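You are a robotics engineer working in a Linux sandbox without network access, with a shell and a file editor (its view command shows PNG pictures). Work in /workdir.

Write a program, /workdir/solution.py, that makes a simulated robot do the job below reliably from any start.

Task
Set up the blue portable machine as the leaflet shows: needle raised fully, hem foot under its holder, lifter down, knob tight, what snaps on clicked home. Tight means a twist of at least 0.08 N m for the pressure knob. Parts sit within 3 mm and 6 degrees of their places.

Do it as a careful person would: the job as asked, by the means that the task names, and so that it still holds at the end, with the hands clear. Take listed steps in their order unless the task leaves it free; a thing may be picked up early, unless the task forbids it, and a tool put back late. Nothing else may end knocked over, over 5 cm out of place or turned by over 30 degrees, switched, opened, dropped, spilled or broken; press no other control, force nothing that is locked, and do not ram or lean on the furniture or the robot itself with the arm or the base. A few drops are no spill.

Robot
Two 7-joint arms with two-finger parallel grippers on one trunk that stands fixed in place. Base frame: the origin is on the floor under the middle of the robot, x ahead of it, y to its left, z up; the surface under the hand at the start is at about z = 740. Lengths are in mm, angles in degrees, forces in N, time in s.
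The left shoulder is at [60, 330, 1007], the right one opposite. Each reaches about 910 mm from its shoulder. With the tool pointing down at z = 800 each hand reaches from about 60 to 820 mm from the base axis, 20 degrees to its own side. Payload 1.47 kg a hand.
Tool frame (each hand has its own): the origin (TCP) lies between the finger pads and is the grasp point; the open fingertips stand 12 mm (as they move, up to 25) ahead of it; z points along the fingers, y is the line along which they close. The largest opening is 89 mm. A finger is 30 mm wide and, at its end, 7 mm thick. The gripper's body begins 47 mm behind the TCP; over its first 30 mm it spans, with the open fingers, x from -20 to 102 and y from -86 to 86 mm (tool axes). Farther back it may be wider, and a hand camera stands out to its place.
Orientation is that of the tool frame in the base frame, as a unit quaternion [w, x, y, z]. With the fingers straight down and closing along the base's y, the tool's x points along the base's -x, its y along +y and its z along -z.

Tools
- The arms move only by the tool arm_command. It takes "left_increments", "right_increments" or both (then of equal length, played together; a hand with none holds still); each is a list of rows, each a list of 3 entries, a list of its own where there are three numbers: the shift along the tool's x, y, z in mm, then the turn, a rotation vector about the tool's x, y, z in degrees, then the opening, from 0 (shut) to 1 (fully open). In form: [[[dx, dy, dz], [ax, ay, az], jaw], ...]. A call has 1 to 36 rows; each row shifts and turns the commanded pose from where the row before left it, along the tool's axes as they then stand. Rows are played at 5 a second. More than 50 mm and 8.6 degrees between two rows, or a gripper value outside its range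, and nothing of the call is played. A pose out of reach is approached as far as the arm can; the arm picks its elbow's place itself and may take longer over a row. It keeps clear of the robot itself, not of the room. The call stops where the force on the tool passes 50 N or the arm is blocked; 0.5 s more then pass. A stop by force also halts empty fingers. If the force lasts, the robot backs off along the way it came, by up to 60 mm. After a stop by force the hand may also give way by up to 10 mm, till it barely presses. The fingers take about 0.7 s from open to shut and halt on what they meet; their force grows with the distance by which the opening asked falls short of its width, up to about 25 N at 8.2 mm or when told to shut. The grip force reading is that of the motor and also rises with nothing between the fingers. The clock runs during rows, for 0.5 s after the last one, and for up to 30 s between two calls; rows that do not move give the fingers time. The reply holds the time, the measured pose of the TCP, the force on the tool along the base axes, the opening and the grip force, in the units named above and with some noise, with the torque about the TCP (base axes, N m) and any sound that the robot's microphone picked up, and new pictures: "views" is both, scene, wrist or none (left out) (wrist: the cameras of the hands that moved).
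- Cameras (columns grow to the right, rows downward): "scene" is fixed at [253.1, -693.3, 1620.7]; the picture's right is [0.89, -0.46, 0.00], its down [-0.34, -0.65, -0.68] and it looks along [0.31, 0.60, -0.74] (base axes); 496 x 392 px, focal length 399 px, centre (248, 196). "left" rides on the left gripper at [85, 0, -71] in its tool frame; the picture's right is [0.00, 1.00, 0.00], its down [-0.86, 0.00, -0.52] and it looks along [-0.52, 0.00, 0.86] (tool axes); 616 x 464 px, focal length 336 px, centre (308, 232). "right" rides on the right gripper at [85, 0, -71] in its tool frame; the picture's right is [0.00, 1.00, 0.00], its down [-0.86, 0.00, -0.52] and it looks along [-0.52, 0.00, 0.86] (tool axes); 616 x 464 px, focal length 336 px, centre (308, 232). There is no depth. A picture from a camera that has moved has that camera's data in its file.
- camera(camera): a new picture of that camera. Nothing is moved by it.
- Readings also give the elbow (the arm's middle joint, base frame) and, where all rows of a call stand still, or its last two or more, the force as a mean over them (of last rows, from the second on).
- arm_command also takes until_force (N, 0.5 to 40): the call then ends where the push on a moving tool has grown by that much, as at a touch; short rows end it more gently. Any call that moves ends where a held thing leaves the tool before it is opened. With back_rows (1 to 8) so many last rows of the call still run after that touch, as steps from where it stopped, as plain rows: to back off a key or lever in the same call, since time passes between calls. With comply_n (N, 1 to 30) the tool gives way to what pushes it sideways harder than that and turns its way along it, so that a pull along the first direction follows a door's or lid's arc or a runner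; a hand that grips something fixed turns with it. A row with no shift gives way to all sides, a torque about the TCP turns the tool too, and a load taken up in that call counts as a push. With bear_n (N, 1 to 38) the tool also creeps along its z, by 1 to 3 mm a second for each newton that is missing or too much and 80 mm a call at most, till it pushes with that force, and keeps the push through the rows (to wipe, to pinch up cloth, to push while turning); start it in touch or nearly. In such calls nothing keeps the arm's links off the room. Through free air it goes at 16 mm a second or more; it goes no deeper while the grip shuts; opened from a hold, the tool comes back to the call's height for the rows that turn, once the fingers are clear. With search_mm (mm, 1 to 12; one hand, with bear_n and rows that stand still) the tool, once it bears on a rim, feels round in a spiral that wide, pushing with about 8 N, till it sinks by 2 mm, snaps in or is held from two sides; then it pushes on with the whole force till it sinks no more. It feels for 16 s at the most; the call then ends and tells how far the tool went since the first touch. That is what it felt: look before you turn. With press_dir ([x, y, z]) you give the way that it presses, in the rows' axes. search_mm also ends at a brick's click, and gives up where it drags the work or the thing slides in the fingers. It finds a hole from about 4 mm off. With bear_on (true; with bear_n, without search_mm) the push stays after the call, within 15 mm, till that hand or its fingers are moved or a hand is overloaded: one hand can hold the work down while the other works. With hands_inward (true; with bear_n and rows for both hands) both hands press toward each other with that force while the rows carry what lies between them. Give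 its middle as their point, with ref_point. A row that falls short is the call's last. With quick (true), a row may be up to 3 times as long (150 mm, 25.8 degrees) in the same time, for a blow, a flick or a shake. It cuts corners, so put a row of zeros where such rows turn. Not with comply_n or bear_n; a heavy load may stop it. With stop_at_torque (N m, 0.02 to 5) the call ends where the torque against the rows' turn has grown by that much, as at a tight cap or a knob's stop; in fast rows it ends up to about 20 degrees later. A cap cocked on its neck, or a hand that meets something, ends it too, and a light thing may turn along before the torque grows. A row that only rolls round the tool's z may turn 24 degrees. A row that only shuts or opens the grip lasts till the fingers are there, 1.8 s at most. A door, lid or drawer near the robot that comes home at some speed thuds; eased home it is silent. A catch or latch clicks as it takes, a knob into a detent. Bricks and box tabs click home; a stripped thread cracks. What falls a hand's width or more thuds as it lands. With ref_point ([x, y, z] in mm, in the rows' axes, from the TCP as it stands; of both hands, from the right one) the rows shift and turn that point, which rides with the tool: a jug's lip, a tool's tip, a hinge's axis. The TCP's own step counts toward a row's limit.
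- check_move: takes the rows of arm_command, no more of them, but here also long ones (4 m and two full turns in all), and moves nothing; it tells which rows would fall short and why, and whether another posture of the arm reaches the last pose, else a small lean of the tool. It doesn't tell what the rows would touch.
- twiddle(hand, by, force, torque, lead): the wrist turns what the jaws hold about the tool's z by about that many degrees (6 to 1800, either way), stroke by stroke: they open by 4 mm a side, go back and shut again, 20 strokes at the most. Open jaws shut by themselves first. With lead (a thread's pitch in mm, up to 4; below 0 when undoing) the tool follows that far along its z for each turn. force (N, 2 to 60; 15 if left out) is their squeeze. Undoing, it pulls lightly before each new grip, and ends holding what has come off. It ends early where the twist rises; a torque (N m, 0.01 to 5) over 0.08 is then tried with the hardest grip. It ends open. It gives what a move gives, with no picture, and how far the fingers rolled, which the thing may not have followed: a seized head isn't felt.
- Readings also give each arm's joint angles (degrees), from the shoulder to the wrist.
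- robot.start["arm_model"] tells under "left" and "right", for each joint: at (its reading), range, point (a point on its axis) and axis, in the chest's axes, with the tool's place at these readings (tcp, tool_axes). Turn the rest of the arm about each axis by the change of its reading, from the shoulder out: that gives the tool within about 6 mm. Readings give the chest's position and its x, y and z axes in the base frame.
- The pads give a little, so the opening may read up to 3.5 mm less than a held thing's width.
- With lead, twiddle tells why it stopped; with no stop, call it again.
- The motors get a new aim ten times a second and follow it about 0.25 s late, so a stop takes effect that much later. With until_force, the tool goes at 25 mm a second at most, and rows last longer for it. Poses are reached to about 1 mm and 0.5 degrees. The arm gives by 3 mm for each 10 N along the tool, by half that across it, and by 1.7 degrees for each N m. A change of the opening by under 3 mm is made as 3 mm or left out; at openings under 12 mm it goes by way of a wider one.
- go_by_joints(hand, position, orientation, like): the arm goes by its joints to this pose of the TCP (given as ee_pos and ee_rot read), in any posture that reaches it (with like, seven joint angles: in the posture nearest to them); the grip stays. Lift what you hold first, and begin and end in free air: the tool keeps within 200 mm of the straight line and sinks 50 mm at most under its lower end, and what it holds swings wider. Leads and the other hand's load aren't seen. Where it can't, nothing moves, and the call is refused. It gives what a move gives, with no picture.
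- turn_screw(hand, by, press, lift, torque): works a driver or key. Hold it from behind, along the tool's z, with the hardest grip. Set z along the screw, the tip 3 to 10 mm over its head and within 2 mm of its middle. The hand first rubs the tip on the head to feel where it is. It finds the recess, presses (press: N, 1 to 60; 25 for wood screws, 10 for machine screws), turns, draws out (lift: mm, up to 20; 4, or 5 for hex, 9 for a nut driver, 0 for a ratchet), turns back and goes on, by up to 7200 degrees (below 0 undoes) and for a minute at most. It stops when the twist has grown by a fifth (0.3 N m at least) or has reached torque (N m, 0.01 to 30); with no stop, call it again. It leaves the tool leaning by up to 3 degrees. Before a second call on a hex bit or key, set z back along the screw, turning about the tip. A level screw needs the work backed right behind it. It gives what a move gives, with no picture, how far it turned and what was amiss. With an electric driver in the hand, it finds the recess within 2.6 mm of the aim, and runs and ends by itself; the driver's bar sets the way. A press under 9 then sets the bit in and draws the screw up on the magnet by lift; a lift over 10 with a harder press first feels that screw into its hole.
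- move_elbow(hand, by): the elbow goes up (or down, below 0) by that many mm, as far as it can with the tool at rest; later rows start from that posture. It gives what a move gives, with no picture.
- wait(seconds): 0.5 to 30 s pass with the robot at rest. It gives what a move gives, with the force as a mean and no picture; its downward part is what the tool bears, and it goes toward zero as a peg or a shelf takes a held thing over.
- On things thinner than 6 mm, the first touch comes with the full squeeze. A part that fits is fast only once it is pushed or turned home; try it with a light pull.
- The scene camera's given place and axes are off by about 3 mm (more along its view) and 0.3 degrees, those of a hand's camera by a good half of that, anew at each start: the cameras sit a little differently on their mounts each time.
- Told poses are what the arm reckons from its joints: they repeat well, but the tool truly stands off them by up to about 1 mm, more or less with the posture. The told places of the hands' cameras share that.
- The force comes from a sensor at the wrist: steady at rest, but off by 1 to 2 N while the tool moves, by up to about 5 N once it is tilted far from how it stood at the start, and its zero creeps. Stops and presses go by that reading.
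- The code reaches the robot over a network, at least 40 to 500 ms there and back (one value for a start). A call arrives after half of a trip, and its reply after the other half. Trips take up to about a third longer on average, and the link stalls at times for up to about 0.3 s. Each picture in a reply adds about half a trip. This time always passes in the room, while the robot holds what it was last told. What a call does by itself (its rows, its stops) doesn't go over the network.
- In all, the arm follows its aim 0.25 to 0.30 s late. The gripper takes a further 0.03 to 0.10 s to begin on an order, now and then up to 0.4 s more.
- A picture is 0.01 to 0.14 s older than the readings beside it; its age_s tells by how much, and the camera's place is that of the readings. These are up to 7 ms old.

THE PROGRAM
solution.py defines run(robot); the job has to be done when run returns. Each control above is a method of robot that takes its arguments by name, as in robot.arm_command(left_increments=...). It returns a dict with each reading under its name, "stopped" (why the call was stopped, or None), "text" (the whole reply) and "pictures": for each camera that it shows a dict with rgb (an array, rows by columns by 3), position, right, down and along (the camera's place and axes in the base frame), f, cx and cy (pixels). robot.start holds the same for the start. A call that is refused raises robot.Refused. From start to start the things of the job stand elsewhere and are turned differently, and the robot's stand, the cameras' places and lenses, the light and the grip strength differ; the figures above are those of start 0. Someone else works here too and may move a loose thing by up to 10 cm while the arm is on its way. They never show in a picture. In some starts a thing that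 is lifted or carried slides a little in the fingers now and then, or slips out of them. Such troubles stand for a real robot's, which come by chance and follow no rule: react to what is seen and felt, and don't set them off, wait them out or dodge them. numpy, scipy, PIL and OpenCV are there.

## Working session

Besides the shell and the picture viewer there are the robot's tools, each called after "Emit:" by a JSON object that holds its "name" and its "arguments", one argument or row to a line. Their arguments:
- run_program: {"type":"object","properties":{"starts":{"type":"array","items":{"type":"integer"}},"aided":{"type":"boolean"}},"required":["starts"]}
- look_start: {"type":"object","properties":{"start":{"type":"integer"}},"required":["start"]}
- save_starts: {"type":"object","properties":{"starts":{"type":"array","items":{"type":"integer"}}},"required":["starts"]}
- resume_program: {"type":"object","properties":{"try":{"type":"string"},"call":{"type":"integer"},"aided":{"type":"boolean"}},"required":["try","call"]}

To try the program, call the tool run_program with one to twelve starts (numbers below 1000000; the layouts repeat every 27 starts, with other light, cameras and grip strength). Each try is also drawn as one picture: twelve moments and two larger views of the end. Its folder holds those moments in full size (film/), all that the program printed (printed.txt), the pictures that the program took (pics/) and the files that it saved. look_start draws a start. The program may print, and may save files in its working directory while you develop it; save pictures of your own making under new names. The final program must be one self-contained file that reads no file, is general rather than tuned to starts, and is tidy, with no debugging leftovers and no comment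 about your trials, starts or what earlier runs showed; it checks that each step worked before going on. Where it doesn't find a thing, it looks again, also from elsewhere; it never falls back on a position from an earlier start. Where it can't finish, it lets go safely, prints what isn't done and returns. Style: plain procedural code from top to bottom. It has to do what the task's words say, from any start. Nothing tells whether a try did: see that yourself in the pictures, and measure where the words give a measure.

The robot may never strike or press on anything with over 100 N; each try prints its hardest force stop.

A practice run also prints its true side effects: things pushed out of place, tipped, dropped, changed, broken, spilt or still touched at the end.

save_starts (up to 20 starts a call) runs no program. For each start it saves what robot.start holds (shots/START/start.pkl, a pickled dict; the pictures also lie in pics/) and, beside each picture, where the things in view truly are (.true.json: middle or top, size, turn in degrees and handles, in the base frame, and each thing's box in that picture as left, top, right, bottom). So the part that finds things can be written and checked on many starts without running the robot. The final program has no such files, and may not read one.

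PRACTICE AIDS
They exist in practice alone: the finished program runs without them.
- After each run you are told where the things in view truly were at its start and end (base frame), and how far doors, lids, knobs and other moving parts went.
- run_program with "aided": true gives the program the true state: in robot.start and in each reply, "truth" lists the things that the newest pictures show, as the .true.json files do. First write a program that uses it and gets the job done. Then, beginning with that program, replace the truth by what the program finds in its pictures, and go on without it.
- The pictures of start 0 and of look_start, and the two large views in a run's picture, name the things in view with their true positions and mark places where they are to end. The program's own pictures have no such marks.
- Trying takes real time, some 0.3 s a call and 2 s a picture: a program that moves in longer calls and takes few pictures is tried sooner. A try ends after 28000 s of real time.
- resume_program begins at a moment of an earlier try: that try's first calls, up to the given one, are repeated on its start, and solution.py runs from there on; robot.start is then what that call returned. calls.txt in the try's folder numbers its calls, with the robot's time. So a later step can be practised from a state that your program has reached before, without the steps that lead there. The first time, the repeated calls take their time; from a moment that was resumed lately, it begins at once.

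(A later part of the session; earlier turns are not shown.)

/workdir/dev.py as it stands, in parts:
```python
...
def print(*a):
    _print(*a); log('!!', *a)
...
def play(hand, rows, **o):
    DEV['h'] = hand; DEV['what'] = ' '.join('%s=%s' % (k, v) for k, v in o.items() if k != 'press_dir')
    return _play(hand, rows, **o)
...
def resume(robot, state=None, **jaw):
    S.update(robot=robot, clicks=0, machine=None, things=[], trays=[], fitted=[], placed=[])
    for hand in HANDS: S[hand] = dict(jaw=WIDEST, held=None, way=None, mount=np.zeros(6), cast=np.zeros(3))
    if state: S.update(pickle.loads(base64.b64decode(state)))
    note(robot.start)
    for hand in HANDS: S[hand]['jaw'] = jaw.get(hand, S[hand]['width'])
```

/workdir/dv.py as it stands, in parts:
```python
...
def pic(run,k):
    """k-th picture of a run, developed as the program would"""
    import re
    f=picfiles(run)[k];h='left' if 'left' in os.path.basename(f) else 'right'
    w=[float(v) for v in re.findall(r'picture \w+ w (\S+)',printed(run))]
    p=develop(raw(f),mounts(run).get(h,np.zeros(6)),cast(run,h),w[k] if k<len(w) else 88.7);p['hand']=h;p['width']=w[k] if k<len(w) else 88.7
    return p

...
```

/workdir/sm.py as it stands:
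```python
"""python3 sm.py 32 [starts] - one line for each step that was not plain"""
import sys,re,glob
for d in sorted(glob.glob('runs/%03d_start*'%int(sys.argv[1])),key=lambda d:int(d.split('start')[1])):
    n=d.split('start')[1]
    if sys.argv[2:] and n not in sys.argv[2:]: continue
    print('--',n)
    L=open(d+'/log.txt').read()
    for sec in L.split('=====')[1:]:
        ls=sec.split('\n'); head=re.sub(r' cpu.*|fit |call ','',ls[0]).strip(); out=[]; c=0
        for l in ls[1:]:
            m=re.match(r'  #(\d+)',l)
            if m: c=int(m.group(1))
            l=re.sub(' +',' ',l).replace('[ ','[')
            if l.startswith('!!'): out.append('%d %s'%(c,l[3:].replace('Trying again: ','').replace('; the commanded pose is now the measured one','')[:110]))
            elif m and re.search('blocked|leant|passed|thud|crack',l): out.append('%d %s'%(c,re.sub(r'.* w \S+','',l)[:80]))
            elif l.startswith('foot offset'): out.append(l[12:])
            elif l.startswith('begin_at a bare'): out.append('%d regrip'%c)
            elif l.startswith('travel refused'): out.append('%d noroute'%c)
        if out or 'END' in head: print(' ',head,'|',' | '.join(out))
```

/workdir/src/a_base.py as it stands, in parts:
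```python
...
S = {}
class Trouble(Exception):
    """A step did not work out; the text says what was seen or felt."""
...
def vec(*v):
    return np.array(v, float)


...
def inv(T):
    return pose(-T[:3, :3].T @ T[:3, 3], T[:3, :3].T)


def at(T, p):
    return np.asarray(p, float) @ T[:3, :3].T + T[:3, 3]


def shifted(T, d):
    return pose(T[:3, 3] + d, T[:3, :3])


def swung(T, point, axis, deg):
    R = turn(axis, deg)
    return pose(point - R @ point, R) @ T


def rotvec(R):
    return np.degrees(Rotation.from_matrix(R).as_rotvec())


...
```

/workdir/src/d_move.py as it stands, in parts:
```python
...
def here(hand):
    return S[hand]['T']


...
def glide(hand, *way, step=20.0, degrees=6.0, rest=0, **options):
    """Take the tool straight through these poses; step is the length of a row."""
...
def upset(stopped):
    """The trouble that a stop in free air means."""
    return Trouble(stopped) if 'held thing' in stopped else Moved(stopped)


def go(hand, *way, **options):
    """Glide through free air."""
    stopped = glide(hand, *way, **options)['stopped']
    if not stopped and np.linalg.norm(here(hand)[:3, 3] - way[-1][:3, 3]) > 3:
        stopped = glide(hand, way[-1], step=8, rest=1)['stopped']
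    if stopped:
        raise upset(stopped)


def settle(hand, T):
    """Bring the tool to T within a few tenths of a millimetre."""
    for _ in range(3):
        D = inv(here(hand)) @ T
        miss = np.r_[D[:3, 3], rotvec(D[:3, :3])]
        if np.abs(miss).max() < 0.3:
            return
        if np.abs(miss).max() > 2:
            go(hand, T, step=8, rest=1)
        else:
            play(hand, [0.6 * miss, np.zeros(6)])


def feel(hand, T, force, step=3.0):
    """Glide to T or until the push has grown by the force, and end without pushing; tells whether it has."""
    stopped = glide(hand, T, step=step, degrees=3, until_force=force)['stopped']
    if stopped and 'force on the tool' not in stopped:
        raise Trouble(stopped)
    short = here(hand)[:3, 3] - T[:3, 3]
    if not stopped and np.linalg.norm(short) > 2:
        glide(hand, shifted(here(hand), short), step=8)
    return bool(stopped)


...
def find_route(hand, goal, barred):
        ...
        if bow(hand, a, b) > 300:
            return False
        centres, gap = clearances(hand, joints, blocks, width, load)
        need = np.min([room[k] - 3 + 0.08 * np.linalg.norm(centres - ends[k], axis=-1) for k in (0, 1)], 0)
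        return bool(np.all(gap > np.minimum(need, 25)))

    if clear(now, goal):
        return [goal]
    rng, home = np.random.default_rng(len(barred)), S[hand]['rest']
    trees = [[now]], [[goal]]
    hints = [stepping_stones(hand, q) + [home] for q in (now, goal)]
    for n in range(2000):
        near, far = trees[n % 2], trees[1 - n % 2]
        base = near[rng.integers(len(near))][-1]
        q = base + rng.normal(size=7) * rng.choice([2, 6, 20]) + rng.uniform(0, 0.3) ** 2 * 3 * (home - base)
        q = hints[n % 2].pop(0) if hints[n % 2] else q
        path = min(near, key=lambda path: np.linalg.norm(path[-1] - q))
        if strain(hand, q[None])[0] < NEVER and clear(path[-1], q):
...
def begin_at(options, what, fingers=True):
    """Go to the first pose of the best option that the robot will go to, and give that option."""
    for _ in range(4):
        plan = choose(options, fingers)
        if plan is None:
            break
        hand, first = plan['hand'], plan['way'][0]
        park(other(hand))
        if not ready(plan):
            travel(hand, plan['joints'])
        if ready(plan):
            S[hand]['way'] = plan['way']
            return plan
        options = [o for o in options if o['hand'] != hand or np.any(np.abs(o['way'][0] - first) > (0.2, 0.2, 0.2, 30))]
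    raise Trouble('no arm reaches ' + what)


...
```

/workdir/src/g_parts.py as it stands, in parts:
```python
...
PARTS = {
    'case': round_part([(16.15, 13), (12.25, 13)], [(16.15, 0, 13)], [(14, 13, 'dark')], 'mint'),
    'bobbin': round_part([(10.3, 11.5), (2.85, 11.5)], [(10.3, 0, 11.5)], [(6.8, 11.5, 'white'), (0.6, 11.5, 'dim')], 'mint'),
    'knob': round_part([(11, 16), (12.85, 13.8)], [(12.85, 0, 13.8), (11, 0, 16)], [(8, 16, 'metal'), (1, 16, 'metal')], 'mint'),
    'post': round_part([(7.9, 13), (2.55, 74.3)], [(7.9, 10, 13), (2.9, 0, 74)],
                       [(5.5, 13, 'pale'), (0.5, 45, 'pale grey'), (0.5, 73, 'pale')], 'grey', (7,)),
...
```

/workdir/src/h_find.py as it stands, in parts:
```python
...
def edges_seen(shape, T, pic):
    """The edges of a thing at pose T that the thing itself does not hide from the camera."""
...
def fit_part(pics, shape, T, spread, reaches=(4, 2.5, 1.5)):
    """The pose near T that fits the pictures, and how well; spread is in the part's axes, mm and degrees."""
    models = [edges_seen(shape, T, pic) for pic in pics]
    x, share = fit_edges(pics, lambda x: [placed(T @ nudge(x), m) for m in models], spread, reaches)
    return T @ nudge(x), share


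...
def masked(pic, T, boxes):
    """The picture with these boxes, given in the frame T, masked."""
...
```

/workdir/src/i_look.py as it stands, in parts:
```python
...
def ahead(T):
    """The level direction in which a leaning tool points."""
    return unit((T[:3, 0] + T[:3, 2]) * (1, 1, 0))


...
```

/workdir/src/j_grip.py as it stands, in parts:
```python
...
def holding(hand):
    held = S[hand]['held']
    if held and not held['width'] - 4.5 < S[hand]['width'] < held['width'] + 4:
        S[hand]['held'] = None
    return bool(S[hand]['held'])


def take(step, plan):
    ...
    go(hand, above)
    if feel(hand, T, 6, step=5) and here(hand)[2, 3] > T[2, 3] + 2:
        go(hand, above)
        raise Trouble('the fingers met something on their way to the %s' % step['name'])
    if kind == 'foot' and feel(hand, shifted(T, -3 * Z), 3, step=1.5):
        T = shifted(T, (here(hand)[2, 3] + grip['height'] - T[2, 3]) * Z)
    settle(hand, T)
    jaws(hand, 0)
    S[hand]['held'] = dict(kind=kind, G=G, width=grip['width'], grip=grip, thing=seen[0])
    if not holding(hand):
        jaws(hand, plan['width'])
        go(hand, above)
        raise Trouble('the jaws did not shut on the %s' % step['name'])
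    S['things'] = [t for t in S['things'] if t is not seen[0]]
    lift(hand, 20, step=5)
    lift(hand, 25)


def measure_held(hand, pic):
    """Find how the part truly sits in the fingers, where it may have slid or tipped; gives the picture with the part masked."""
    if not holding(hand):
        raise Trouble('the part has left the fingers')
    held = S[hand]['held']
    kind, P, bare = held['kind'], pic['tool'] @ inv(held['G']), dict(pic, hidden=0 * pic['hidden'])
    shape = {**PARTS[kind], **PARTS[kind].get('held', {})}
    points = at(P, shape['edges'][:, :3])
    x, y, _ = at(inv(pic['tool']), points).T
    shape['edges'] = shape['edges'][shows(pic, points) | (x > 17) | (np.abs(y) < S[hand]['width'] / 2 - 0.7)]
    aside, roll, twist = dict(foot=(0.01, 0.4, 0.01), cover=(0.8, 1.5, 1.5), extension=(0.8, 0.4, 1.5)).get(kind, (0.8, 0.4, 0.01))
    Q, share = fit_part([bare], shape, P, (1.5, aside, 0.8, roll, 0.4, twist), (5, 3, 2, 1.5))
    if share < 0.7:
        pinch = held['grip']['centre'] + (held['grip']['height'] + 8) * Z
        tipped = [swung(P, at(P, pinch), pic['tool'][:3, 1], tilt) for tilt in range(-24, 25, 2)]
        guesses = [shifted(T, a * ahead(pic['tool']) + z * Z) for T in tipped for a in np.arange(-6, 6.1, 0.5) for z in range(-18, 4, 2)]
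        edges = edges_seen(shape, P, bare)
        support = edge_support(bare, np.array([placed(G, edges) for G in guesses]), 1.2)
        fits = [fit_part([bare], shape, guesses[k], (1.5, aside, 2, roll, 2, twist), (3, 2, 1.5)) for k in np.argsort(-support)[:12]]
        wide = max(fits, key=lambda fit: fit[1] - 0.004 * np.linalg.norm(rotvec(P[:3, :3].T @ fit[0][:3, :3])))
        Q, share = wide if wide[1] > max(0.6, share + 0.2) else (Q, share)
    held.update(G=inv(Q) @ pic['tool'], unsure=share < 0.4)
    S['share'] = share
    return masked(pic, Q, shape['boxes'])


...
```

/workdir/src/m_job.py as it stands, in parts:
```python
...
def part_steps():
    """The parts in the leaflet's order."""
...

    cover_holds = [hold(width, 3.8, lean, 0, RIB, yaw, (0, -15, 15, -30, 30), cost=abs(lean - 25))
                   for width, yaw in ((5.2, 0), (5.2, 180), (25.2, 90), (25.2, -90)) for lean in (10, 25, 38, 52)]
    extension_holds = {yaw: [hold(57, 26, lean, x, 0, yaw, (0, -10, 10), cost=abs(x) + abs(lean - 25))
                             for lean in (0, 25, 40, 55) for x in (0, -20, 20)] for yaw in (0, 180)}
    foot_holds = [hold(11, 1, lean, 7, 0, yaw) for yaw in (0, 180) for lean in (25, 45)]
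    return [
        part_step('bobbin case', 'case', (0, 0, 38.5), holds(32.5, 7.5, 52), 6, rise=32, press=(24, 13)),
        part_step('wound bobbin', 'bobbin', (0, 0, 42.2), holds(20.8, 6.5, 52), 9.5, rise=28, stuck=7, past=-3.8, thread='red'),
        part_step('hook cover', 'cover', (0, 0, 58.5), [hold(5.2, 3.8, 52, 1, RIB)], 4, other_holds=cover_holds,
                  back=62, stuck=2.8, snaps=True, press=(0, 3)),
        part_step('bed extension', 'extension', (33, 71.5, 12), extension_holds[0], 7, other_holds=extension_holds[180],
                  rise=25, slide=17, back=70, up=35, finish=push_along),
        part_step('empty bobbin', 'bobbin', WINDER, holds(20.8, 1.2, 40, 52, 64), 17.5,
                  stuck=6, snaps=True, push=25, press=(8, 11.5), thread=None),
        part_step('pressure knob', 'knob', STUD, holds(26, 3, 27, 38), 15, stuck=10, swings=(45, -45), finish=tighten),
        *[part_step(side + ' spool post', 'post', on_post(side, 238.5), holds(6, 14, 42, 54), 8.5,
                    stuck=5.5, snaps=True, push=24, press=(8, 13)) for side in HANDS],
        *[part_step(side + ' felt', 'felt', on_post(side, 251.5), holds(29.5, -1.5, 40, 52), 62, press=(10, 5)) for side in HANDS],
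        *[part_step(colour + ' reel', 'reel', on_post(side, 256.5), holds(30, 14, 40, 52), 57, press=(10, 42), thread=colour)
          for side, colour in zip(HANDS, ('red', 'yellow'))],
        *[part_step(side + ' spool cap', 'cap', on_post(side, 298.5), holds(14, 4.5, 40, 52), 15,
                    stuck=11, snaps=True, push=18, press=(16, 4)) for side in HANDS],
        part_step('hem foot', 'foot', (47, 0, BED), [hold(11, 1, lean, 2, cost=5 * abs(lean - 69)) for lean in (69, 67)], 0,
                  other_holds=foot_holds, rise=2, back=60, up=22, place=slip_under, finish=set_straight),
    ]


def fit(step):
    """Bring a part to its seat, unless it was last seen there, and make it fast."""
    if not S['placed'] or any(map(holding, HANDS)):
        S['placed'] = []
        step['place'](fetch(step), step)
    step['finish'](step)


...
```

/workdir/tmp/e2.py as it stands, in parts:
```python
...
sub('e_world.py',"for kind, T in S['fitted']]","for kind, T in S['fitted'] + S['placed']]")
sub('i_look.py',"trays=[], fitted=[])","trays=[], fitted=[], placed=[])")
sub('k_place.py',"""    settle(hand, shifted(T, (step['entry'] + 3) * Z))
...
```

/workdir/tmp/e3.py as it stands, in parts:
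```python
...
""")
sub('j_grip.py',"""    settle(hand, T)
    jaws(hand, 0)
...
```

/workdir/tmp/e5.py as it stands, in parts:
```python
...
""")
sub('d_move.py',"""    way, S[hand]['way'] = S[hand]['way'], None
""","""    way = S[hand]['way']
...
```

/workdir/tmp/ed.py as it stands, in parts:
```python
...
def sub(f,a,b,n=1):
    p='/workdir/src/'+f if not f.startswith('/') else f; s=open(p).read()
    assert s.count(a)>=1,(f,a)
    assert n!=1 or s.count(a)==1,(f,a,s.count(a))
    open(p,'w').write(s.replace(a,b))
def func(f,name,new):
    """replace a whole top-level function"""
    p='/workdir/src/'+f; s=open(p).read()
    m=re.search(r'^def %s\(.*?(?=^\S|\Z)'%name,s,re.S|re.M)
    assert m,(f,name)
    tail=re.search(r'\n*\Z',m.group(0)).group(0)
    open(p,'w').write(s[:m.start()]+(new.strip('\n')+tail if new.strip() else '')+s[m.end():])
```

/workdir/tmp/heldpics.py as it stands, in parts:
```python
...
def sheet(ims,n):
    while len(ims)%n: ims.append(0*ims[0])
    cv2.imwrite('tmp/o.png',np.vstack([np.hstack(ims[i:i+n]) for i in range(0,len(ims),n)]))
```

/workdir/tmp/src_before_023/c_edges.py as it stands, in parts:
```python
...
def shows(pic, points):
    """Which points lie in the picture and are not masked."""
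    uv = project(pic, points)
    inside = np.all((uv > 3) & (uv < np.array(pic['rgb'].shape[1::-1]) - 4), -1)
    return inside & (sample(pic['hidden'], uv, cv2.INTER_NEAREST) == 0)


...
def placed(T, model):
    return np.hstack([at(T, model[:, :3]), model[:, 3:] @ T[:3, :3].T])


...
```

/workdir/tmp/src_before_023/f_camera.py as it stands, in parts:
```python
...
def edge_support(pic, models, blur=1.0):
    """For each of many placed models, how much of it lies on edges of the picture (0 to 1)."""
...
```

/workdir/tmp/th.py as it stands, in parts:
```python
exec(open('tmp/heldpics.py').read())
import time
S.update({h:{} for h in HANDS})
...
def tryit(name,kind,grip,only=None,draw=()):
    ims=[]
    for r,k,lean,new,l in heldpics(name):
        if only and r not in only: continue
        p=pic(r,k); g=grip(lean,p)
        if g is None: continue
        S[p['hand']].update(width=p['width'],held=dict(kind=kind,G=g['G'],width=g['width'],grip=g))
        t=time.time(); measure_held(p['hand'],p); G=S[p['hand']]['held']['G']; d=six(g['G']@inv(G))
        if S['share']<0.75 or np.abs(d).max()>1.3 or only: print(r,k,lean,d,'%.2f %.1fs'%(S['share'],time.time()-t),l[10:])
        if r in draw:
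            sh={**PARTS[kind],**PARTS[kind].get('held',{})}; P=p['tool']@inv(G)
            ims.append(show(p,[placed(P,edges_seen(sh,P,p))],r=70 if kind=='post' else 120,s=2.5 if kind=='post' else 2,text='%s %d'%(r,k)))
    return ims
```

```bash
cd /workdir; cat src/h_find.py; cat tmp/heldpics.py tmp/footpics.py; cat tmp/ed.py
```

```text
# ---------------------------------------------------------------- finding things

SURE = 0.55


def likeness(tones, colours):
    """How well tones (red and blue over green, and brightness, as logarithms) match any of the named colours, 0 to 1."""
    ranges = [np.reshape(COLOURS[colour], (2, 3)) for colour in colours.split()]
    return np.max([np.exp(-np.sum(((tones - middle) / spread) ** 4, -1)) for middle, spread in ranges], 0)


def coloured(pic, points, colour):
    """The share of those points in view that have the colour."""
    seen = shows(pic, points)
    return np.sum(likeness(sample(pic['tone'], project(pic, points)), colour) * seen) / max(seen.sum(), 0.3 * len(seen))


def colour_match(pic, shape, T):
    return np.prod([min(1.0, 0.1 + 1.4 * coloured(pic, at(T, p[:, :3]), colour)) for p, colour in shape['patches']])


def in_sight(points, eye, shape):
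    """Which points the round bodies of a part do not hide from the eye; all in the part's frame."""
    sight, seen = eye - points, np.ones(len(points), bool)
    for r, low, high in shape['drums']:
        for z in np.linspace(low, high, 4 + int(high - low) // 3):
            s = (z - points[:, 2]) / sight[:, 2]
            seen &= (s < 1e-3) | (np.linalg.norm(points[:, :2] + s[:, None] * sight[:, :2], axis=1) > r + 0.2)
    return seen


def edges_seen(shape, T, pic):
    """The edges of a thing at pose T that the thing itself does not hide from the camera."""
    model, eye = shape['edges'], at(inv(T), pic['T'][:3, 3])
    p = model[:, :3]
    seen = in_sight(p, eye, shape)
    if not p[:, 2].all():
        wall = np.sum(np.cross(model[:, 3:], Z) * (eye - p), 1) > 0
        seen = np.where(p[:, 2] == 0, wall, ~wall | (p[:, 2] != shape['level']))
    return model[seen]


def fit_part(pics, shape, T, spread, reaches=(4, 2.5, 1.5)):
    """The pose near T that fits the pictures, and how well; spread is in the part's axes, mm and degrees."""
    models = [edges_seen(shape, T, pic) for pic in pics]
    x, share = fit_edges(pics, lambda x: [placed(T @ nudge(x), m) for m in models], spread, reaches)
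    return T @ nudge(x), share


def spots(pic, edges, z, yaws, centre, half):
    """The level poses (at height z, within half of centre) at which most of these edges lie on the picture's."""
    cell = max(0.5, np.linalg.norm(vec(*centre[:2], z) - pic['T'][:3, 3]) / pic['f'], np.abs(edges[:, :2]).max() / 45)
    n = int(np.linalg.norm(edges[:, :2], axis=1).max() / cell) + 3
    k = np.arange(-int(half / cell) - n, int(half / cell) + n + 1) * cell
    grid = np.stack(np.broadcast_arrays(centre[0] + k[:, None], centre[1] + k[None, :], z), -1)
    image = np.log(cv2.GaussianBlur(sample(pic['soft'], project(pic, grid)), (0, 0), 0.8) + 20)
    gx, gy = np.gradient(image, axis=(0, 1))
    weight = cv2.erode(shows(pic, grid).astype(np.uint8), np.ones((3, 3), np.uint8)) / (np.sum(gx ** 2 + gy ** 2, -1) + 0.004)
    field = [(f * weight).astype(np.float32) for f in (np.sum(gy ** 2 - gx ** 2, -1), -2 * np.sum(gx * gy, -1))]
    best, turned = np.full(weight.shape, -1.0), np.zeros(weight.shape)
    for yaw in yaws:
        e = placed(flat(0, 0, 0, yaw), edges)
        kernels = np.zeros((2, 2 * n + 1, 2 * n + 1), np.float32)
        i, j = (np.round(e[:, :2] / cell).astype(int) + n).T
        for kernel, value in zip(kernels, (e[:, 3] ** 2 - e[:, 4] ** 2, 2 * e[:, 3] * e[:, 4])):
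            np.add.at(kernel, (i, j), value / len(e))
        score = sum(cv2.filter2D(f, -1, kernel, borderType=cv2.BORDER_CONSTANT) for f, kernel in zip(field, kernels))
        turned[score > best] = yaw
        best = np.maximum(best, score)
    i, j = np.nonzero((best >= cv2.dilate(best, np.ones((7, 7), np.uint8))) & (best > 0.12))
    return [flat(*grid[i[m], j[m]], turned[i[m], j[m]]) for m in np.argsort(-best[i, j])[:80]]


def flips(kind):
    return (0, 180) if kind in ('cover', 'extension') else (0,)


def candidates(pic, kind, centre, half):
    """Where a part of this kind may stand in the picture, as pairs of score and pose."""
    shape, out = PARTS[kind], []
    main = shape['edges'][np.abs(shape['edges'][:, 2] - shape['level']) < 1.9]
    lean = 8 if kind == 'cover' else 0.1
    places = spots(pic, main, TABLE + shape['stands'][0] + shape['level'], shape['yaws'], centre, half)
    places = [P @ flat(0, 0, -shape['level'], yaw) for P in places for yaw in flips(kind)]
    for T in [T for T in places if colour_match(pic, shape, T) > 0.2][:8]:
        T, share = fit_part([pic], shape, T, (3, 3, 5, lean, lean, 0.01 if kind in ROUND else 5), (5, 3, 2, 1.5))
        support = edge_support(pic, placed(T, edges_seen(shape, T, pic)))
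        out.append((np.sqrt(support * share) * colour_match(pic, shape, T) * (0.8 if kind == 'knob' else 1), T))
    return out


def radius(kind):
    return PARTS[kind]['size'][:2].max()


def apart(A, B):
    return np.linalg.norm(A[:2, 3] - B[:2, 3])


def thread(pic, kind, T):
    """How red and how yellow the side of a bobbin or reel is, where it faces the camera."""
    r, _, height = PARTS[kind]['size']
    toward = np.degrees(np.arctan2(*(pic['T'][:2, 3] - T[:2, 3])[::-1]))
    points = np.vstack([arc(T[:3, 3] + k * height * Z, r - 1.2, 9, toward - 45, toward + 45)[:, :3] for k in (0.15, 0.3, 0.45)])
    return {colour: coloured(pic, points, colour) for colour in ('red', 'yellow')}


def masked(pic, T, boxes):
    """The picture with these boxes, given in the frame T, masked."""
    pic = dict(pic, hidden=pic['hidden'].copy())
    for box in boxes:
        corners = at(T, corners_of(*box))
        edges = np.linspace(corners[:, None], corners[None], 30).reshape(-1, 3)
        front = edges[at(inv(pic['T']), edges)[:, 2] > 15]
        if len(front):
            veil(pic, front)
    return pic


def in_the_open(pic):
    """The picture with the machine and the leaflet masked."""
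    return masked(masked(pic, S['machine'], BODY), S['machine'] @ LEAFLET[0], LEAFLET[1:])


def notice(pic, kinds, centre, half):
    """Bring the list of loose things up to date with the round ones and these kinds around the centre; gives those seen."""
    pic, kinds, found, kept = in_the_open(pic), sorted({*kinds, *ROUND}), [], []
    seen = [(score, kind, T) for kind in kinds for score, T in candidates(pic, kind, centre, half)]
    for score, kind, T in sorted(seen, key=lambda c: -c[0]):
        if score > 0.42 and all(apart(T, t['T']) > 0.7 * max(radius(kind), radius(t['kind'])) for t in found):
            found.append(dict(kind=kind, T=T, score=score, checked=False, **thread(pic, kind, T)))
    for old in S['things']:
        same = [t for t in found if t['kind'] == old['kind'] and apart(t['T'], old['T']) < 12]
        for t in same:
            t.update(red=max(t['red'], old['red']), yellow=max(t['yellow'], old['yellow']), checked=old['checked'])
        near = np.linalg.norm(old['T'][:3, 3] - pic['T'][:3, 3]) < (260 if old['score'] > SURE else 480)
        near = near and np.abs(old['T'][:2, 3] - centre[:2]).max() < half
        gone = near and old['kind'] in kinds and shows(pic, at(old['T'], PARTS[old['kind']]['edges'][:, :3])).mean() > 0.8
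        if not same and not gone:
            kept.append(old)
    S['things'] = found + kept
    for t in found:
        spot = vec(*t['T'][:2, 3], TABLE)
        if coloured(pic, spot + ring(radius(t['kind']) + 8, 0)[:, :3], 'wood') < 0.3 and all(np.linalg.norm(spot - p) > 30 for p in S['trays']):
            S['trays'].append(spot)
    return found


def seen_at(pic, shape, T, z):
    """The level pose at height z that looks like T in the picture."""
    top = on_level(pic, project(pic, at(T, shape['level'] * Z)), z + shape['level'])
    return flat(*top[:2], z, yaw_of(T))


def locate(pics, kind, T):
    """The exact pose of a loose part near T, from pictures taken close by, and how well it fits."""
    shape, pics = PARTS[kind], [in_the_open(pic) for pic in pics]
    twist = 0.01 if kind in ROUND else 4
    if kind == 'cover':
        level = [seen_at(pics[0], shape, T, TABLE + z) for z in (0, 6, 12)]
        guesses = level + [level[1] @ nudge(vec(0, 0, 2, a, b, 0)) for a, b in ((12, 0), (-12, 0), (0, 16), (0, -16))]
        fits = [fit_part(pics, shape, G @ flat(0, 0, 0, yaw), (4, 4, 6, 10, 10, 4), (8, 5, 3, 1.5)) for G in guesses for yaw in (0, 180)]
        T, share = max(fits, key=lambda fit: fit[1])
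        if T[2, 2] < np.cos(np.radians(3)) or T[2, 3] > TABLE + 3:
            return T, share
    T, share = fit_part(pics, shape, flat(*T[:3, 3], yaw_of(T)), (3, 3, 5, 0.01, 0.01, twist), (7, 4, 2.5, 1.5))
    around = arc(vec(*T[:2, 3], TABLE), radius(kind) + 8, 40)[:, :3]
    on_table = max(coloured(pic, around, 'wood') for pic in pics) > 0.7
    z = TABLE + min([0] if on_table else shape['stands'], key=lambda z: abs(TABLE + z - T[2, 3]))
    if abs(z - T[2, 3]) > 6 and len(pics) > 1:
        return T, share
    return fit_part(pics, shape, seen_at(pics[-1], shape, T, z), (3, 3, 0.01, 0.01, 0.01, twist))


def machine_in(pic):
    """The middle of the largest blue patch, and the machine's pose if its top shows whole; None for what is not seen."""
    mask = cv2.morphologyEx((likeness(pic['tone'], 'blue') > 0.4).astype(np.uint8), cv2.MORPH_OPEN, np.ones((5, 5), np.uint8))
    count, labels, stats, _ = cv2.connectedComponentsWithStats(mask)
    large = [k for k in range(1, count) if stats[k, 4] > 1500]
    if not large:
        return None, None
    points = on_level(pic, np.argwhere(np.isin(labels, large))[::7, ::-1], TABLE + TOP)[:, :2]
    (x, y), (a, b), yaw = cv2.minAreaRect(points.astype(np.float32))
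    if not 255 < max(a, b) < 330:
        return vec(x, y), None
    M = flat(x, y, TABLE, (yaw + 90 * (a > b) + 90) % 180 - 90) @ flat(min(a, b) / 2 - 92.3, 108, 0)
    edges = np.vstack([TOP_LINES, STUD_EDGES, WINDER_EDGES, *SOCKET_EDGES.values()])
    guesses = [M @ flat(dx, dy, 0, dyaw) for dx in range(-9, 10, 3) for dy in range(-15, 16, 3) for dyaw in (-2, 0, 2)]
    M = guesses[np.argmax(edge_support(pic, np.array([placed(G, edges) for G in guesses]), 2.0))]
    x, share = fit_edges([pic], lambda x: [placed(M @ flat(*x), edges)], (4, 4, 0.01, 2), (6, 4, 2.5, 1.5))
    return points.mean(0), M @ flat(*x) if share > 0.45 else None
from dv import *
import re
def heldpics(name,runs=('030','032')):
    out=[]
    for d in sorted(f for r in runs for f in glob.glob('runs/%s_*'%r)):
        r='%d.%s'%(int(d[5:8]),d.split('start')[1])
        for sec in open(d+'/log.txt').read().split('=====')[1:]:
            if name not in sec.split('\n')[0]: continue
            ls=sec.split('\n'); lean=None; new=False
            for k,l in enumerate(ls):
                m=re.match(r'begin_at the (?!place).*lean (\d+)',l)
                if m: lean=int(m.group(1)); new=True
                m=re.search(r'P(\d+) picture',l)
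                if m and ls[k+1].startswith('held'): out.append((r,int(m.group(1)),lean,new,ls[k+1])); new=False
    return out
def sheet(ims,n):
    while len(ims)%n: ims.append(0*ims[0])
    cv2.imwrite('tmp/o.png',np.vstack([np.hstack(ims[i:i+n]) for i in range(0,len(ims),n)]))
from dv import *
import re
def footpics():
    out=[]
    for d in sorted(glob.glob('runs/0[2-9][0-9]_*')):
        if not os.path.exists(d+'/log.txt'): continue
        r='%d.%s'%(int(d[5:8]),d.split('start')[1])
        L=open(d+'/log.txt').read()
        i=L.find('fit hem foot')
        if i<0 or int(d[5:8])<25: continue
        L=L[i:]; j=L.find('=====',10); L=L[:j] if j>0 else L
        lines=L.split('\n')
        for k,l in enumerate(lines):
            m=re.search(r'P(\d+) picture',l)
            if m:
                tag=lines[k+1].split(' ')[0]
                out.append((r,int(m.group(1)),tag,lines[k+1],lines[k+2]))
    return out
def machine_at(r,k):
    L=printed(r); L=L[:L.find('P%d picture'%k)]
    m=re.findall(r'marks .* M \[(.*)\] (\S+)',L)[-1]
    return flat(*map(float,m[0].split()),float(m[1]))
def rect(p,P,models=(),z=1.2,hx=26,hy=13,text=''):
    xs=np.arange(hx,-hx,-0.1); ys=np.arange(hy,-hy,-0.1)
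    grid=np.stack(np.broadcast_arrays(xs[:,None],ys[None,:],z),-1)
    im=sample(p['rgb'],project(p,at(P,grid)),cv2.INTER_CUBIC)[:,:,::-1]
    im=np.clip(255*(im/255.*1.3)**0.75,0,255).astype(np.uint8).copy()
    for m in models:
        for x,y,_ in at(inv(P),on_level(p,project(p,m[:,:3]),P[2,3]+z)): cv2.circle(im,(int((hy-y)*10),int((hx-x)*10)),1,(0,255,0),-1)
    cv2.putText(im,text,(2,14),0,0.5,(0,255,255),1)
    return im
def sheet(ims,n):
    while len(ims)%n: ims.append(0*ims[0])
    cv2.imwrite('tmp/o.png',np.vstack([np.hstack(ims[i:i+n]) for i in range(0,len(ims),n)]))
def allfoot(r):
    L=printed(r); i=L.find('fit hem foot'); L=L[i:]; j=L.find('=====',10); L=L[:j]
    lines=L.split('\n'); ims=[]
    for k,l in enumerate(lines):
        m=re.search(r'#(\d+) P(\d+) picture',l)
        if not m: continue
        n=int(m.group(2)); p=pic(r,n); lean=np.degrees(np.arccos(-p['tool'][2,2]))
        if lines[k+1].startswith('held') and lean>60:
            P=p['tool']@inv(hold(11,1,lean,2)['G'])
        elif lines[k+1].startswith('foot offset'):
            P=machine_at(r,n)@flat(47,0,BED)
        else: continue
        ims.append(rect(p,P,[placed(P,PARTS['foot']['edges'])],text='%s #%s w%.1f'%(r,m.group(1),p['width'])))
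    return ims
import re,sys
def sub(f,a,b,n=1):
    p='/workdir/src/'+f if not f.startswith('/') else f; s=open(p).read()
    assert s.count(a)>=1,(f,a)
    assert n!=1 or s.count(a)==1,(f,a,s.count(a))
    open(p,'w').write(s.replace(a,b))
def func(f,name,new):
    """replace a whole top-level function"""
    p='/workdir/src/'+f; s=open(p).read()
    m=re.search(r'^def %s\(.*?(?=^\S|\Z)'%name,s,re.S|re.M)
    assert m,(f,name)
    tail=re.search(r'\n*\Z',m.group(0)).group(0)
    open(p,'w').write(s[:m.start()]+(new.strip('\n')+tail if new.strip() else '')+s[m.end():])
```

```bash
cd /workdir; python3 sm.py 32 2>&1 | cut -c1-220 | head -120
```

```text
-- 0
  hem foot 717 t 1125 | [-1. -1. 0. 0. 0. 0.]
  END t 1205 | 
-- 1
  hem foot 736 t 1108 | 740  the left forearm leant on something, up to 21 N | stopped (left hand): the arm  | 740 stopped (left hand): the arm was blocked | 762  the left forearm leant on something, up to 26 N | stopped
  END t 1248 | 
-- 2
  hook cover 93 t 131 | 140 the hook cover does not go in | 158 the hook cover does not go in | 176 the hook cover does not go in
  left spool post 439 t 792 | 482  heard: thud | 502 the left spool post does not click | 520 the left spool post does not click | 538 the left spool post does not show in its place
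  right spool post 584 t 1003 | 668 the right spool post is not to be seen | 712 the right spool post is not where it was seen | 796 the right spool post is not to be seen | 879 the right spool post is not to be seen | 9
  END t 2141 | 
-- 3
  hook cover 89 t 137 | 104 no arm reaches the hook cover | 104 no arm reaches the hook cover | 104 no arm reaches the hook cover | 104 no arm reaches the hook cover | 104 no arm reaches the hook cover | 104 Giving up: n
  END t 178 | 
-- 5
  bobbin case 24 t 46 | 62 no arm reaches the place of the bobbin case | 62 no arm reaches the place of the bobbin case | 62 no arm reaches the place of the bobbin case | 62 no arm reaches the place of the bobbin case | 
  END t 116 | 
-- 8
  hook cover 93 t 137 | 118 regrip
  hem foot 738 t 1198 | 757 stopped (right hand): the held thing left the tool | 794 regrip | 835 something is in the way under the holder | [0. 1.5 0. 0. 0. 0. ] | [0. 2. 0. 0. 0. 0.] | [0. 2.5 0. 0. 0. 2. ]
  lower_lifter  874 t 1406 | 891 the lifter does not go all the way down | 903 the lifter does not go all the way down | 915 the lifter does not go all the way down | 927 the lifter does not go all the way down | 939 the
  END t 1542 | 
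-- 9
  left spool post 371 t 638 | 404  stopped in row 2 (right hand): the arm was blocked | 407 stopped in row 2 (right hand): the arm was blocked | 423  stopped in row 3 (right hand): the arm was blocked | 425 stopped in ro
  END t 843 | 
-- 10
  hook cover 91 t 161 | 114 the part does not show between the fingers as it should | 116 the part does not show between the fingers as it should | 118 the part does not show between the fingers as it should | 120 the pa
  END t 256 | 
-- 13
  hook cover 91 t 152 | 133 the hook cover does not go in
  hem foot 744 t 1424 | 779 something is in the way under the holder | 789 something is in the way under the holder | 801 something is in the way under the holder | 813 something is in the way under the holder | 825 some
  END t 1580 | 
-- 14
  hook cover 88 t 117 | 109  heard: thud | stopped (left hand): the held thing left the tool | 109 stopped (left hand): the held thing left the tool
  bed extension 155 t 211 | 186 regrip
  hem foot 785 t 1214 | [-0.5 2.5 0. 0. 0. 2. ] | [-2. 0. 0. 0. 0. 0.]
  END t 1316 | 
-- 15
  right spool post 419 t 711 | 481 the right spool post is not where it was seen | 493 the right spool post is not where it was seen | 556 the right spool post is not where it was seen | 568 the right spool post is not w
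  END t 1102 | 
-- 16
  hook cover 87 t 138 | 111 regrip
  bed extension 158 t 238 | 181 regrip
  hem foot 769 t 1292 | [-0.5 1. 0. 0. 0. 0. ]
  END t 1376 | 
```

```bash
cd /workdir; cat > tmp/e1.py <<'EOF'
exec(open('tmp/ed.py').read())
func('d_move.py','go','''
def go(hand, *way, **options):
    """Glide through free air."""
    stopped = glide(hand, *way, **options)['stopped']
    if not stopped and np.linalg.norm(here(hand)[:3, 3] - way[-1][:3, 3]) > 3:
        stopped = glide(hand, way[-1], step=5, rest=1, until_force=6)['stopped']
    if stopped:
        raise upset(stopped)
''')
func('d_move.py','settle','''
def settle(hand, T):
    """Bring the tool, which is close by, to T within a few tenths of a millimetre, unless something resists."""
    idle = S[hand]['force']
    for _ in range(5):
        D = inv(here(hand)) @ T
        miss = np.r_[D[:3, 3], rotvec(D[:3, :3])]
        if not 0.3 < np.abs(miss).max() < 3.5 or np.linalg.norm(S[hand]['force'] - idle) > 2.5:
            return
        play(hand, [0.6 * miss, np.zeros(6)])
''')
sub('d_move.py',"        raise Trouble(stopped)\n    short","        raise upset(stopped)\n    short")
sub('d_move.py','''and give that option."""
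    for _ in range(4):''','''and give that option.

    After setbacks the choice is left more to chance, so that the same way is not tried over and over."""
    options = [dict(o, cost=o['cost'] + CHANCE.uniform(0, 40 * min(S['setbacks'], 4))) for o in options]
    for _ in range(4):''')
sub('a_base.py',"S = {}\n","CHANCE = np.random.default_rng(0)\nS = {}\n")
sub('d_move.py',"    rng, home = np.random.default_rng(len(barred)), S[hand]['rest']\n","    home = S[hand]['rest']\n")
sub('d_move.py',"rng.","CHANCE.",n=9)
sub('i_look.py',"clicks=0, machine","clicks=0, setbacks=0, machine")
func('j_grip.py','measure_held','''
def slip_of(P, Q):
    """How far a part that was gripped at P has gone ahead or aside, has sunk and has tipped when it is at Q."""
    D = inv(P) @ Q
    return vec(np.linalg.norm(D[:2, 3]), abs(D[2, 3]), np.degrees(np.arccos(min(D[2, 2], 1))))


def slid_fits(pic, shape, P, pinch, spread):
    """Fits of a held part that may have slid far from P, or tipped about the pinch; sinking straight is likeliest."""
    grid = np.array([(a, z, tilt) for tilt in range(-24, 25, 2) for a in np.arange(-6, 6.1, 0.5) for z in range(-20, 4, 2)])
    tipped = {tilt: swung(P, at(P, pinch), pic['tool'][:3, 1], tilt) for tilt in set(grid[:, 2])}
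    guesses = [shifted(tipped[tilt], a * ahead(pic['tool']) + z * Z) for a, z, tilt in grid]
    edges = edges_seen(shape, P, pic)
    support = edge_support(pic, np.array([placed(G, edges) for G in guesses]), 1.2)
    tops = [np.argsort(np.abs(grid) @ doubt - support)[:n] for doubt, n in (((1, 0, 1), 3), ((0.005, 0, 1), 3), ((0.005, 0, 0.002), 8))]
    return [fit_part([pic], shape, guesses[k], spread, (3, 2, 1.5)) for k in np.unique(np.concatenate(tops))]


def measure_held(hand, pic):
    """Find how the part truly sits in the fingers, where it may have slid or tipped; gives the picture with the part masked."""
    if not holding(hand):
        raise Trouble('the part has left the fingers')
    held = S[hand]['held']
    kind, bare = held['kind'], dict(pic, hidden=0 * pic['hidden'])
    first, last = (pic['tool'] @ inv(held[G]) for G in ('first', 'G'))
    shape = {**PARTS[kind], **PARTS[kind].get('held', {})}
    points = at(first, shape['edges'][:, :3])
    x, y, _ = at(inv(pic['tool']), points).T
    shape['edges'] = shape['edges'][shows(pic, points) | (x > 17) | (np.abs(y) < S[hand]['width'] / 2 - 0.7)]
    aside, roll, twist = dict(foot=(0.01, 0.4, 0.01), cover=(0.8, 1.5, 1.5), extension=(0.8, 0.4, 1.5)).get(kind, (0.8, 0.4, 0.01))
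    fits = [fit_part([bare], shape, P, (1.5, aside, 0.8, roll, 0.4, twist), (5, 3, 2, 1.5)) for P in (first, last)]
    if fits[0][1] < 0.7:
        pinch = held['grip']['centre'] + (held['grip']['height'] + 8) * Z
        fits += slid_fits(bare, shape, first, pinch, (0.4, aside, 2, roll, 0.3, twist))
    Q, share = max(fits, key=lambda fit: fit[1] - np.minimum(slip_of(first, fit[0]) * (0.025, 0.03, 0.02), (0.2, 0.12, 0.2)).sum())
    if share > 0.4:
        held['G'] = inv(Q) @ pic['tool']
    S['share'] = share
    return masked(pic, pic['tool'] @ inv(held['G']), shape['boxes'])
''')
sub('j_grip.py',"dict(kind=kind, G=G, width","dict(kind=kind, G=G, first=G, width")
EOF
python3 tmp/e1.py; sed -i "s/held=dict(kind=kind,G=g\['G'\],/held=dict(kind=kind,G=g['G'],first=g['G'],/" tmp/th.py; sed -i 's/clicks=0, machine/clicks=0, setbacks=0, machine/' dev.py; cat dv.py | head -40; grep -n "CHANCE" src/*
```

```text
"""offline helpers"""
import json,glob,pickle,os,sys
import numpy as np,cv2
from geo import tile
def source(names=None):
    fs=sorted(glob.glob('/workdir/src/[a-y]_*.py'))
    return ''.join(open(f).read() for f in fs)
exec(compile(source(),'src','exec'))
def raw(f):
    f=f.replace('.png','').replace('.json','')
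    d=json.load(open(f+'.json'));d['rgb']=cv2.imread(f+'.png')[:,:,::-1].copy();return d
def rawn(run,n,h='*'):
    return raw(glob.glob(f'/workdir/runs/{run:03d}_*/pics/{n:03d}_{h}.png')[0])
def simple(d,x=np.zeros(6)):
    u,s,vt=np.linalg.svd(np.array([d['right'],d['down'],d['along']]).T)
    return dict(rgb=d['rgb'],T=pose(d['position'],u@vt)@nudge(x),f=d['f'],centre=vec(d['cx']-.5,d['cy']-.5),soft=cv2.GaussianBlur(d['rgb'].astype(np.float32),(0,0),0.7),hidden=np.zeros(d['rgb'].shape[:2],np.uint8))
def show(pic,models=(),ctr=None,r=50,s=6,gain=1.2,text=None):
    if isinstance(models,np.ndarray): models=[models]
    uvs=[project(pic,m[...,:3].reshape(-1,3)) for m in models]
    if r is None:
        o=np.zeros(2);size=(int(616*s),int(464*s))
    else:
        if ctr is None: ctr=(uvs[0].max(0)+uvs[0].min(0))/2
        o=np.round(ctr)-r;size=(int(2*r*s),int(2*r*s))
    im=cv2.warpAffine(pic['rgb'][:,:,::-1],np.array([[s,0,-o[0]*s],[0,s,-o[1]*s]],float),size,flags=cv2.INTER_CUBIC)
    im=np.clip(255*(im/255.*gain)**0.8,0,255).astype(np.uint8)
    for uv,col in zip(uvs,[(0,255,0),(255,0,255),(0,255,255),(255,255,0),(0,0,255)]*9):
        for p in np.clip((uv-o)*s,-9999,9999): cv2.circle(im,(int(round(p[0]*8)),int(round(p[1]*8))),8,col,-1,cv2.LINE_AA,3)
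    if text: cv2.putText(im,str(text),(3,14),0,0.5,(0,255,255),1)
    return im
np.set_printoptions(precision=2,suppress=True,linewidth=160)
def rdir(run):
    if isinstance(run,str) and '.' in run: a,b=run.split('.'); return '/workdir/runs/%03d_start%d'%(int(a),int(b))
    return glob.glob('/workdir/runs/%03d_*'%int(run))[0]
def picfiles(run): return sorted([f for f in glob.glob(rdir(run)+'/pics/*.png') if not os.path.basename(f).startswith('000_')],key=lambda f:int(os.path.basename(f).split('_')[0]))
def printed(run): return open(rdir(run)+("/log.txt" if os.path.exists(rdir(run)+"/log.txt") else "/printed.txt")).read()
def mounts(run):
    import re
    return {h:np.array(eval(v)) for h,v in re.findall(r'mount (\w+) (\[.*\])',printed(run))}
def pic(run,k):
src/a_base.py:10:CHANCE = np.random.default_rng(0)
src/d_move.py:218:        base = near[CHANCE.integers(len(near))][-1]
src/d_move.py:219:        q = base + CHANCE.normal(size=7) * CHANCE.choice([2, 6, 20]) + CHANCE.uniform(0, 0.3) ** 2 * 3 * (home - base)
src/d_move.py:292:    options = [dict(o, cost=o['cost'] + CHANCE.uniform(0, 40 * min(S['setbacks'], 4))) for o in options]
```

```bash
cd /workdir; cat > tmp/t2.py <<'EOF'
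exec(open('tmp/th.py').read())
import sys
steps={s['name']:s for s in part_steps()}
def g(name):
    s=steps[name]
    def f(lean,p):
        if lean is None: return None
        hs=[h for h in s['holds'] if abs(np.degrees(np.arccos(-h['G'][2,2]))-lean)<1.5]
        return hs[0] if hs else None
    return f
for key,name in (('spool post','left spool post'),('bobbin case','bobbin case'),('wound bobbin','wound bobbin'),('empty bobbin','empty bobbin'),('knob','pressure knob'),('felt','left felt'),(' reel','red reel'),('spool cap','left spool cap'),('hook cover','hook cover')):
    if key.strip().replace(' ','_') not in sys.argv: continue
    print('---',key); tryit(key,steps[name]['kind'],g(name))
EOF
sed -i "s/if S\['share'\]<0.75 or np.abs(d).max()>1.3 or only/if S['share']<0.5 or np.abs(d).max()>1.5 or only/" tmp/th.py
nproc; (python3 tmp/t2.py spool_post > tmp/a1.txt 2>&1 &  python3 tmp/t2.py bobbin_case wound_bobbin empty_bobbin knob > tmp/a2.txt 2>&1 & python3 tmp/t2.py felt reel spool_cap hook_cover > tmp/a3.txt 2>&1; wait); cat tmp/a[123].txt | cut -c1-130
```

```text
2
--- spool post
30.12 85 42 [-0.7  0.1  1.7 -0.   0.1 -0. ] 0.88 0.3s  [-0.3 -0.2 -0.2  0.1  0.1  0. ] 0.68
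32.2 48 42 [  0.2  -0.1 -18.4  -0.   -0.1   0. ] 1.00 0.4s  [ 6.5  0.1 -9.6  0.  -4.7  0. ] 0.62
32.2 49 42 [  0.2  -0.  -16.7   0.   -0.1  -0. ] 1.00 0.3s  [-0.   0.2 -0.2 -0.1  0.2 -0. ] 0.60
32.9 41 41 [ -0.2  -0.  -14.7  -0.   -0.1   0. ] 0.82 0.3s  [-0.  -0.  -0.  -0.   0.2 -0. ] 0.54
32.9 42 41 [ -1.5  -0.1 -11.1  -0.1   1.8   0. ] 0.83 0.3s  [-0.6 -0.4 -0.2  0.1  0.4  0. ] 0.44
32.9 44 41 [ 1.8  0.  -9.7  0.  -0.1 -0. ] 0.85 0.4s  [-0.4 -0.2 -0.   0.1  0.   0. ] 0.52
32.9 45 41 [  3.2   0.  -17.3  -0.1   0.   -0. ] 0.59 0.3s  [ 0.1 -0.2 -0.1  0.  -0.1  0. ] 0.52
32.9 47 41 [-0.3 -0.2 -0.1 -0.   0.2  0. ] 0.47 0.5s  [ 6.9  0.  -9.1 -0.  -7.9 -0. ] 0.62
--- bobbin case
32.5 9 52 [-2.8  0.1  1.  -0.   0.   0. ] 0.95 0.7s  [ -0.5   0.1   0.8  -0.  -11.1  -0. ] 0.83
32.5 10 52 [-3.8  0.2  1.1 -0.  -0.   0. ] 0.77 0.3s  [-0.9  0.2  0.5  0.   0.  -0. ] 0.73
32.8 8 52 [ 2.2 -0.2 -0.4  0.   0.   0. ] 0.92 0.0s  [ 2.2 -0.2 -0.4  0.   0.   0. ] 0.92
32.8 9 52 [ 1.9 -0.2 -1.3  0.   2.  -0. ] 0.96 0.4s  [-0.   0.  -0.2  0.   0.   0. ] 0.82
--- wound bobbin
--- empty bobbin
32.9 30 40 [-2.1 -0.1  0.3  0.  -0.  -0. ] 0.71 0.0s  [-2.1 -0.1  0.3  0.  -0.  -0. ] 0.71
32.9 31 40 [-2.3 -0.1 -0.3  0.  -0.1  0. ] 0.95 0.0s  [-0.2  0.1 -0.4 -0.  -0.   0. ] 0.95
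--- knob
32.8 40 26 [ 1.3 -0.  -2.6  0.   0.1 -0. ] 0.93 0.4s  [ 1.1 -0.  -2.4  0.1  1.2 -0. ] 0.91
32.8 41 26 [ 1.9 -0.  -1.2  0.  -0.   0. ] 0.93 0.4s  [ 0.1  0.   0.2  0.   0.  -0. ] 0.93
--- felt
30.6 57 40 [ 0.1  0.  -2.6 -0.   0.   0. ] 0.88 0.4s  [-0.1  0.1 -0.5  0.  -0.   0. ] 0.80
32.0 57 39 [-0.5  0.1 -5.8  0.  -0.  -0. ] 0.98 0.3s  [ 0.4 -0.2 -0.7  0.  -0.   0. ] 0.52
32.0 58 39 [-0.4  0.1 -5.5  0.  -0.   0. ] 0.96 0.4s  [-0.9  0.3 -5.8  0.   0.4 -0. ] 0.94
32.13 55 39 [ 0.1  0.1 -4.4  0.   0.  -0. ] 0.88 0.7s  [-0.2  0.1 -1.1 -0.  -0.   0. ] 0.79
32.8 58 39 [-2.6  0.  -3.2  0.   0.  -0. ] 0.71 0.5s  [-1.9  0.4 -0.2 -0.  -0.   0. ] 0.53
32.8 59 39 [-2.5  0.  -4.2  0.   0.   0. ] 0.79 0.4s  [-0.5 -0.4 -0.7  0.  -0.   0. ] 0.53
---  reel
--- spool cap
30.4 83 40 [-0.7  0.1  1.2 -0.  -2.  -0. ] 0.85 0.3s  [-1.2  0.   0.2  0.  -0.2 -0. ] 0.56
30.4 84 40 [-0.6  0.1  1.9 -0.  -2.  -0. ] 0.79 0.3s  [ 0.1  0.   0.2  0.  -0.1 -0. ] 0.50
--- hook cover
```

```bash
cd /workdir; cat > tmp/t3.py <<'EOF'
exec(open('tmp/t2.py').read().split('for key,name')[0])
ims=tryit('spool post','post',g('left spool post'),only=('32.2','32.9'),draw=('32.2','32.9'))
sheet(ims[:12],4)
EOF
python3 tmp/t3.py | cut -c1-120
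```

```text
32.2 48 42 [  0.2  -0.1 -18.4  -0.   -0.1   0. ] 1.00 0.3s  [ 6.5  0.1 -9.6  0.  -4.7  0. ] 0.62
32.2 49 42 [  0.2  -0.  -16.7   0.   -0.1  -0. ] 1.00 0.3s  [-0.   0.2 -0.2 -0.1  0.2 -0. ] 0.60
32.2 62 41 [-0.1  0.   0.1  0.   0.3 -0. ] 0.79 0.0s  [-0.1 -0.  -0.2  0.   0.2  0. ] 0.58
32.2 63 41 [ 0.  -0.   0.1  0.   0.3 -0. ] 0.82 0.0s  [ 0.  -0.  -0.3 -0.   0.3  0. ] 0.68
32.9 41 41 [ -0.2  -0.  -14.7  -0.   -0.1   0. ] 0.82 0.3s  [-0.  -0.  -0.  -0.   0.2 -0. ] 0.54
32.9 42 41 [ -1.5  -0.1 -11.1  -0.1   1.8   0. ] 0.83 0.2s  [-0.6 -0.4 -0.2  0.1  0.4  0. ] 0.44
32.9 44 41 [ 1.8  0.  -9.7  0.  -0.1 -0. ] 0.85 0.3s  [-0.4 -0.2 -0.   0.1  0.   0. ] 0.52
32.9 45 41 [  3.2   0.  -17.3  -0.1   0.   -0. ] 0.59 0.3s  [ 0.1 -0.2 -0.1  0.  -0.1  0. ] 0.52
32.9 47 41 [-0.3 -0.2 -0.1 -0.   0.2  0. ] 0.47 0.3s  [ 6.9  0.  -9.1 -0.  -7.9 -0. ] 0.62
32.9 48 41 [-0.3  0.7 -0.1 -0.2  0.   0. ] 0.50 0.3s  [ 0.  -0.   0.1  0.  -0.  -0. ] 0.69
```

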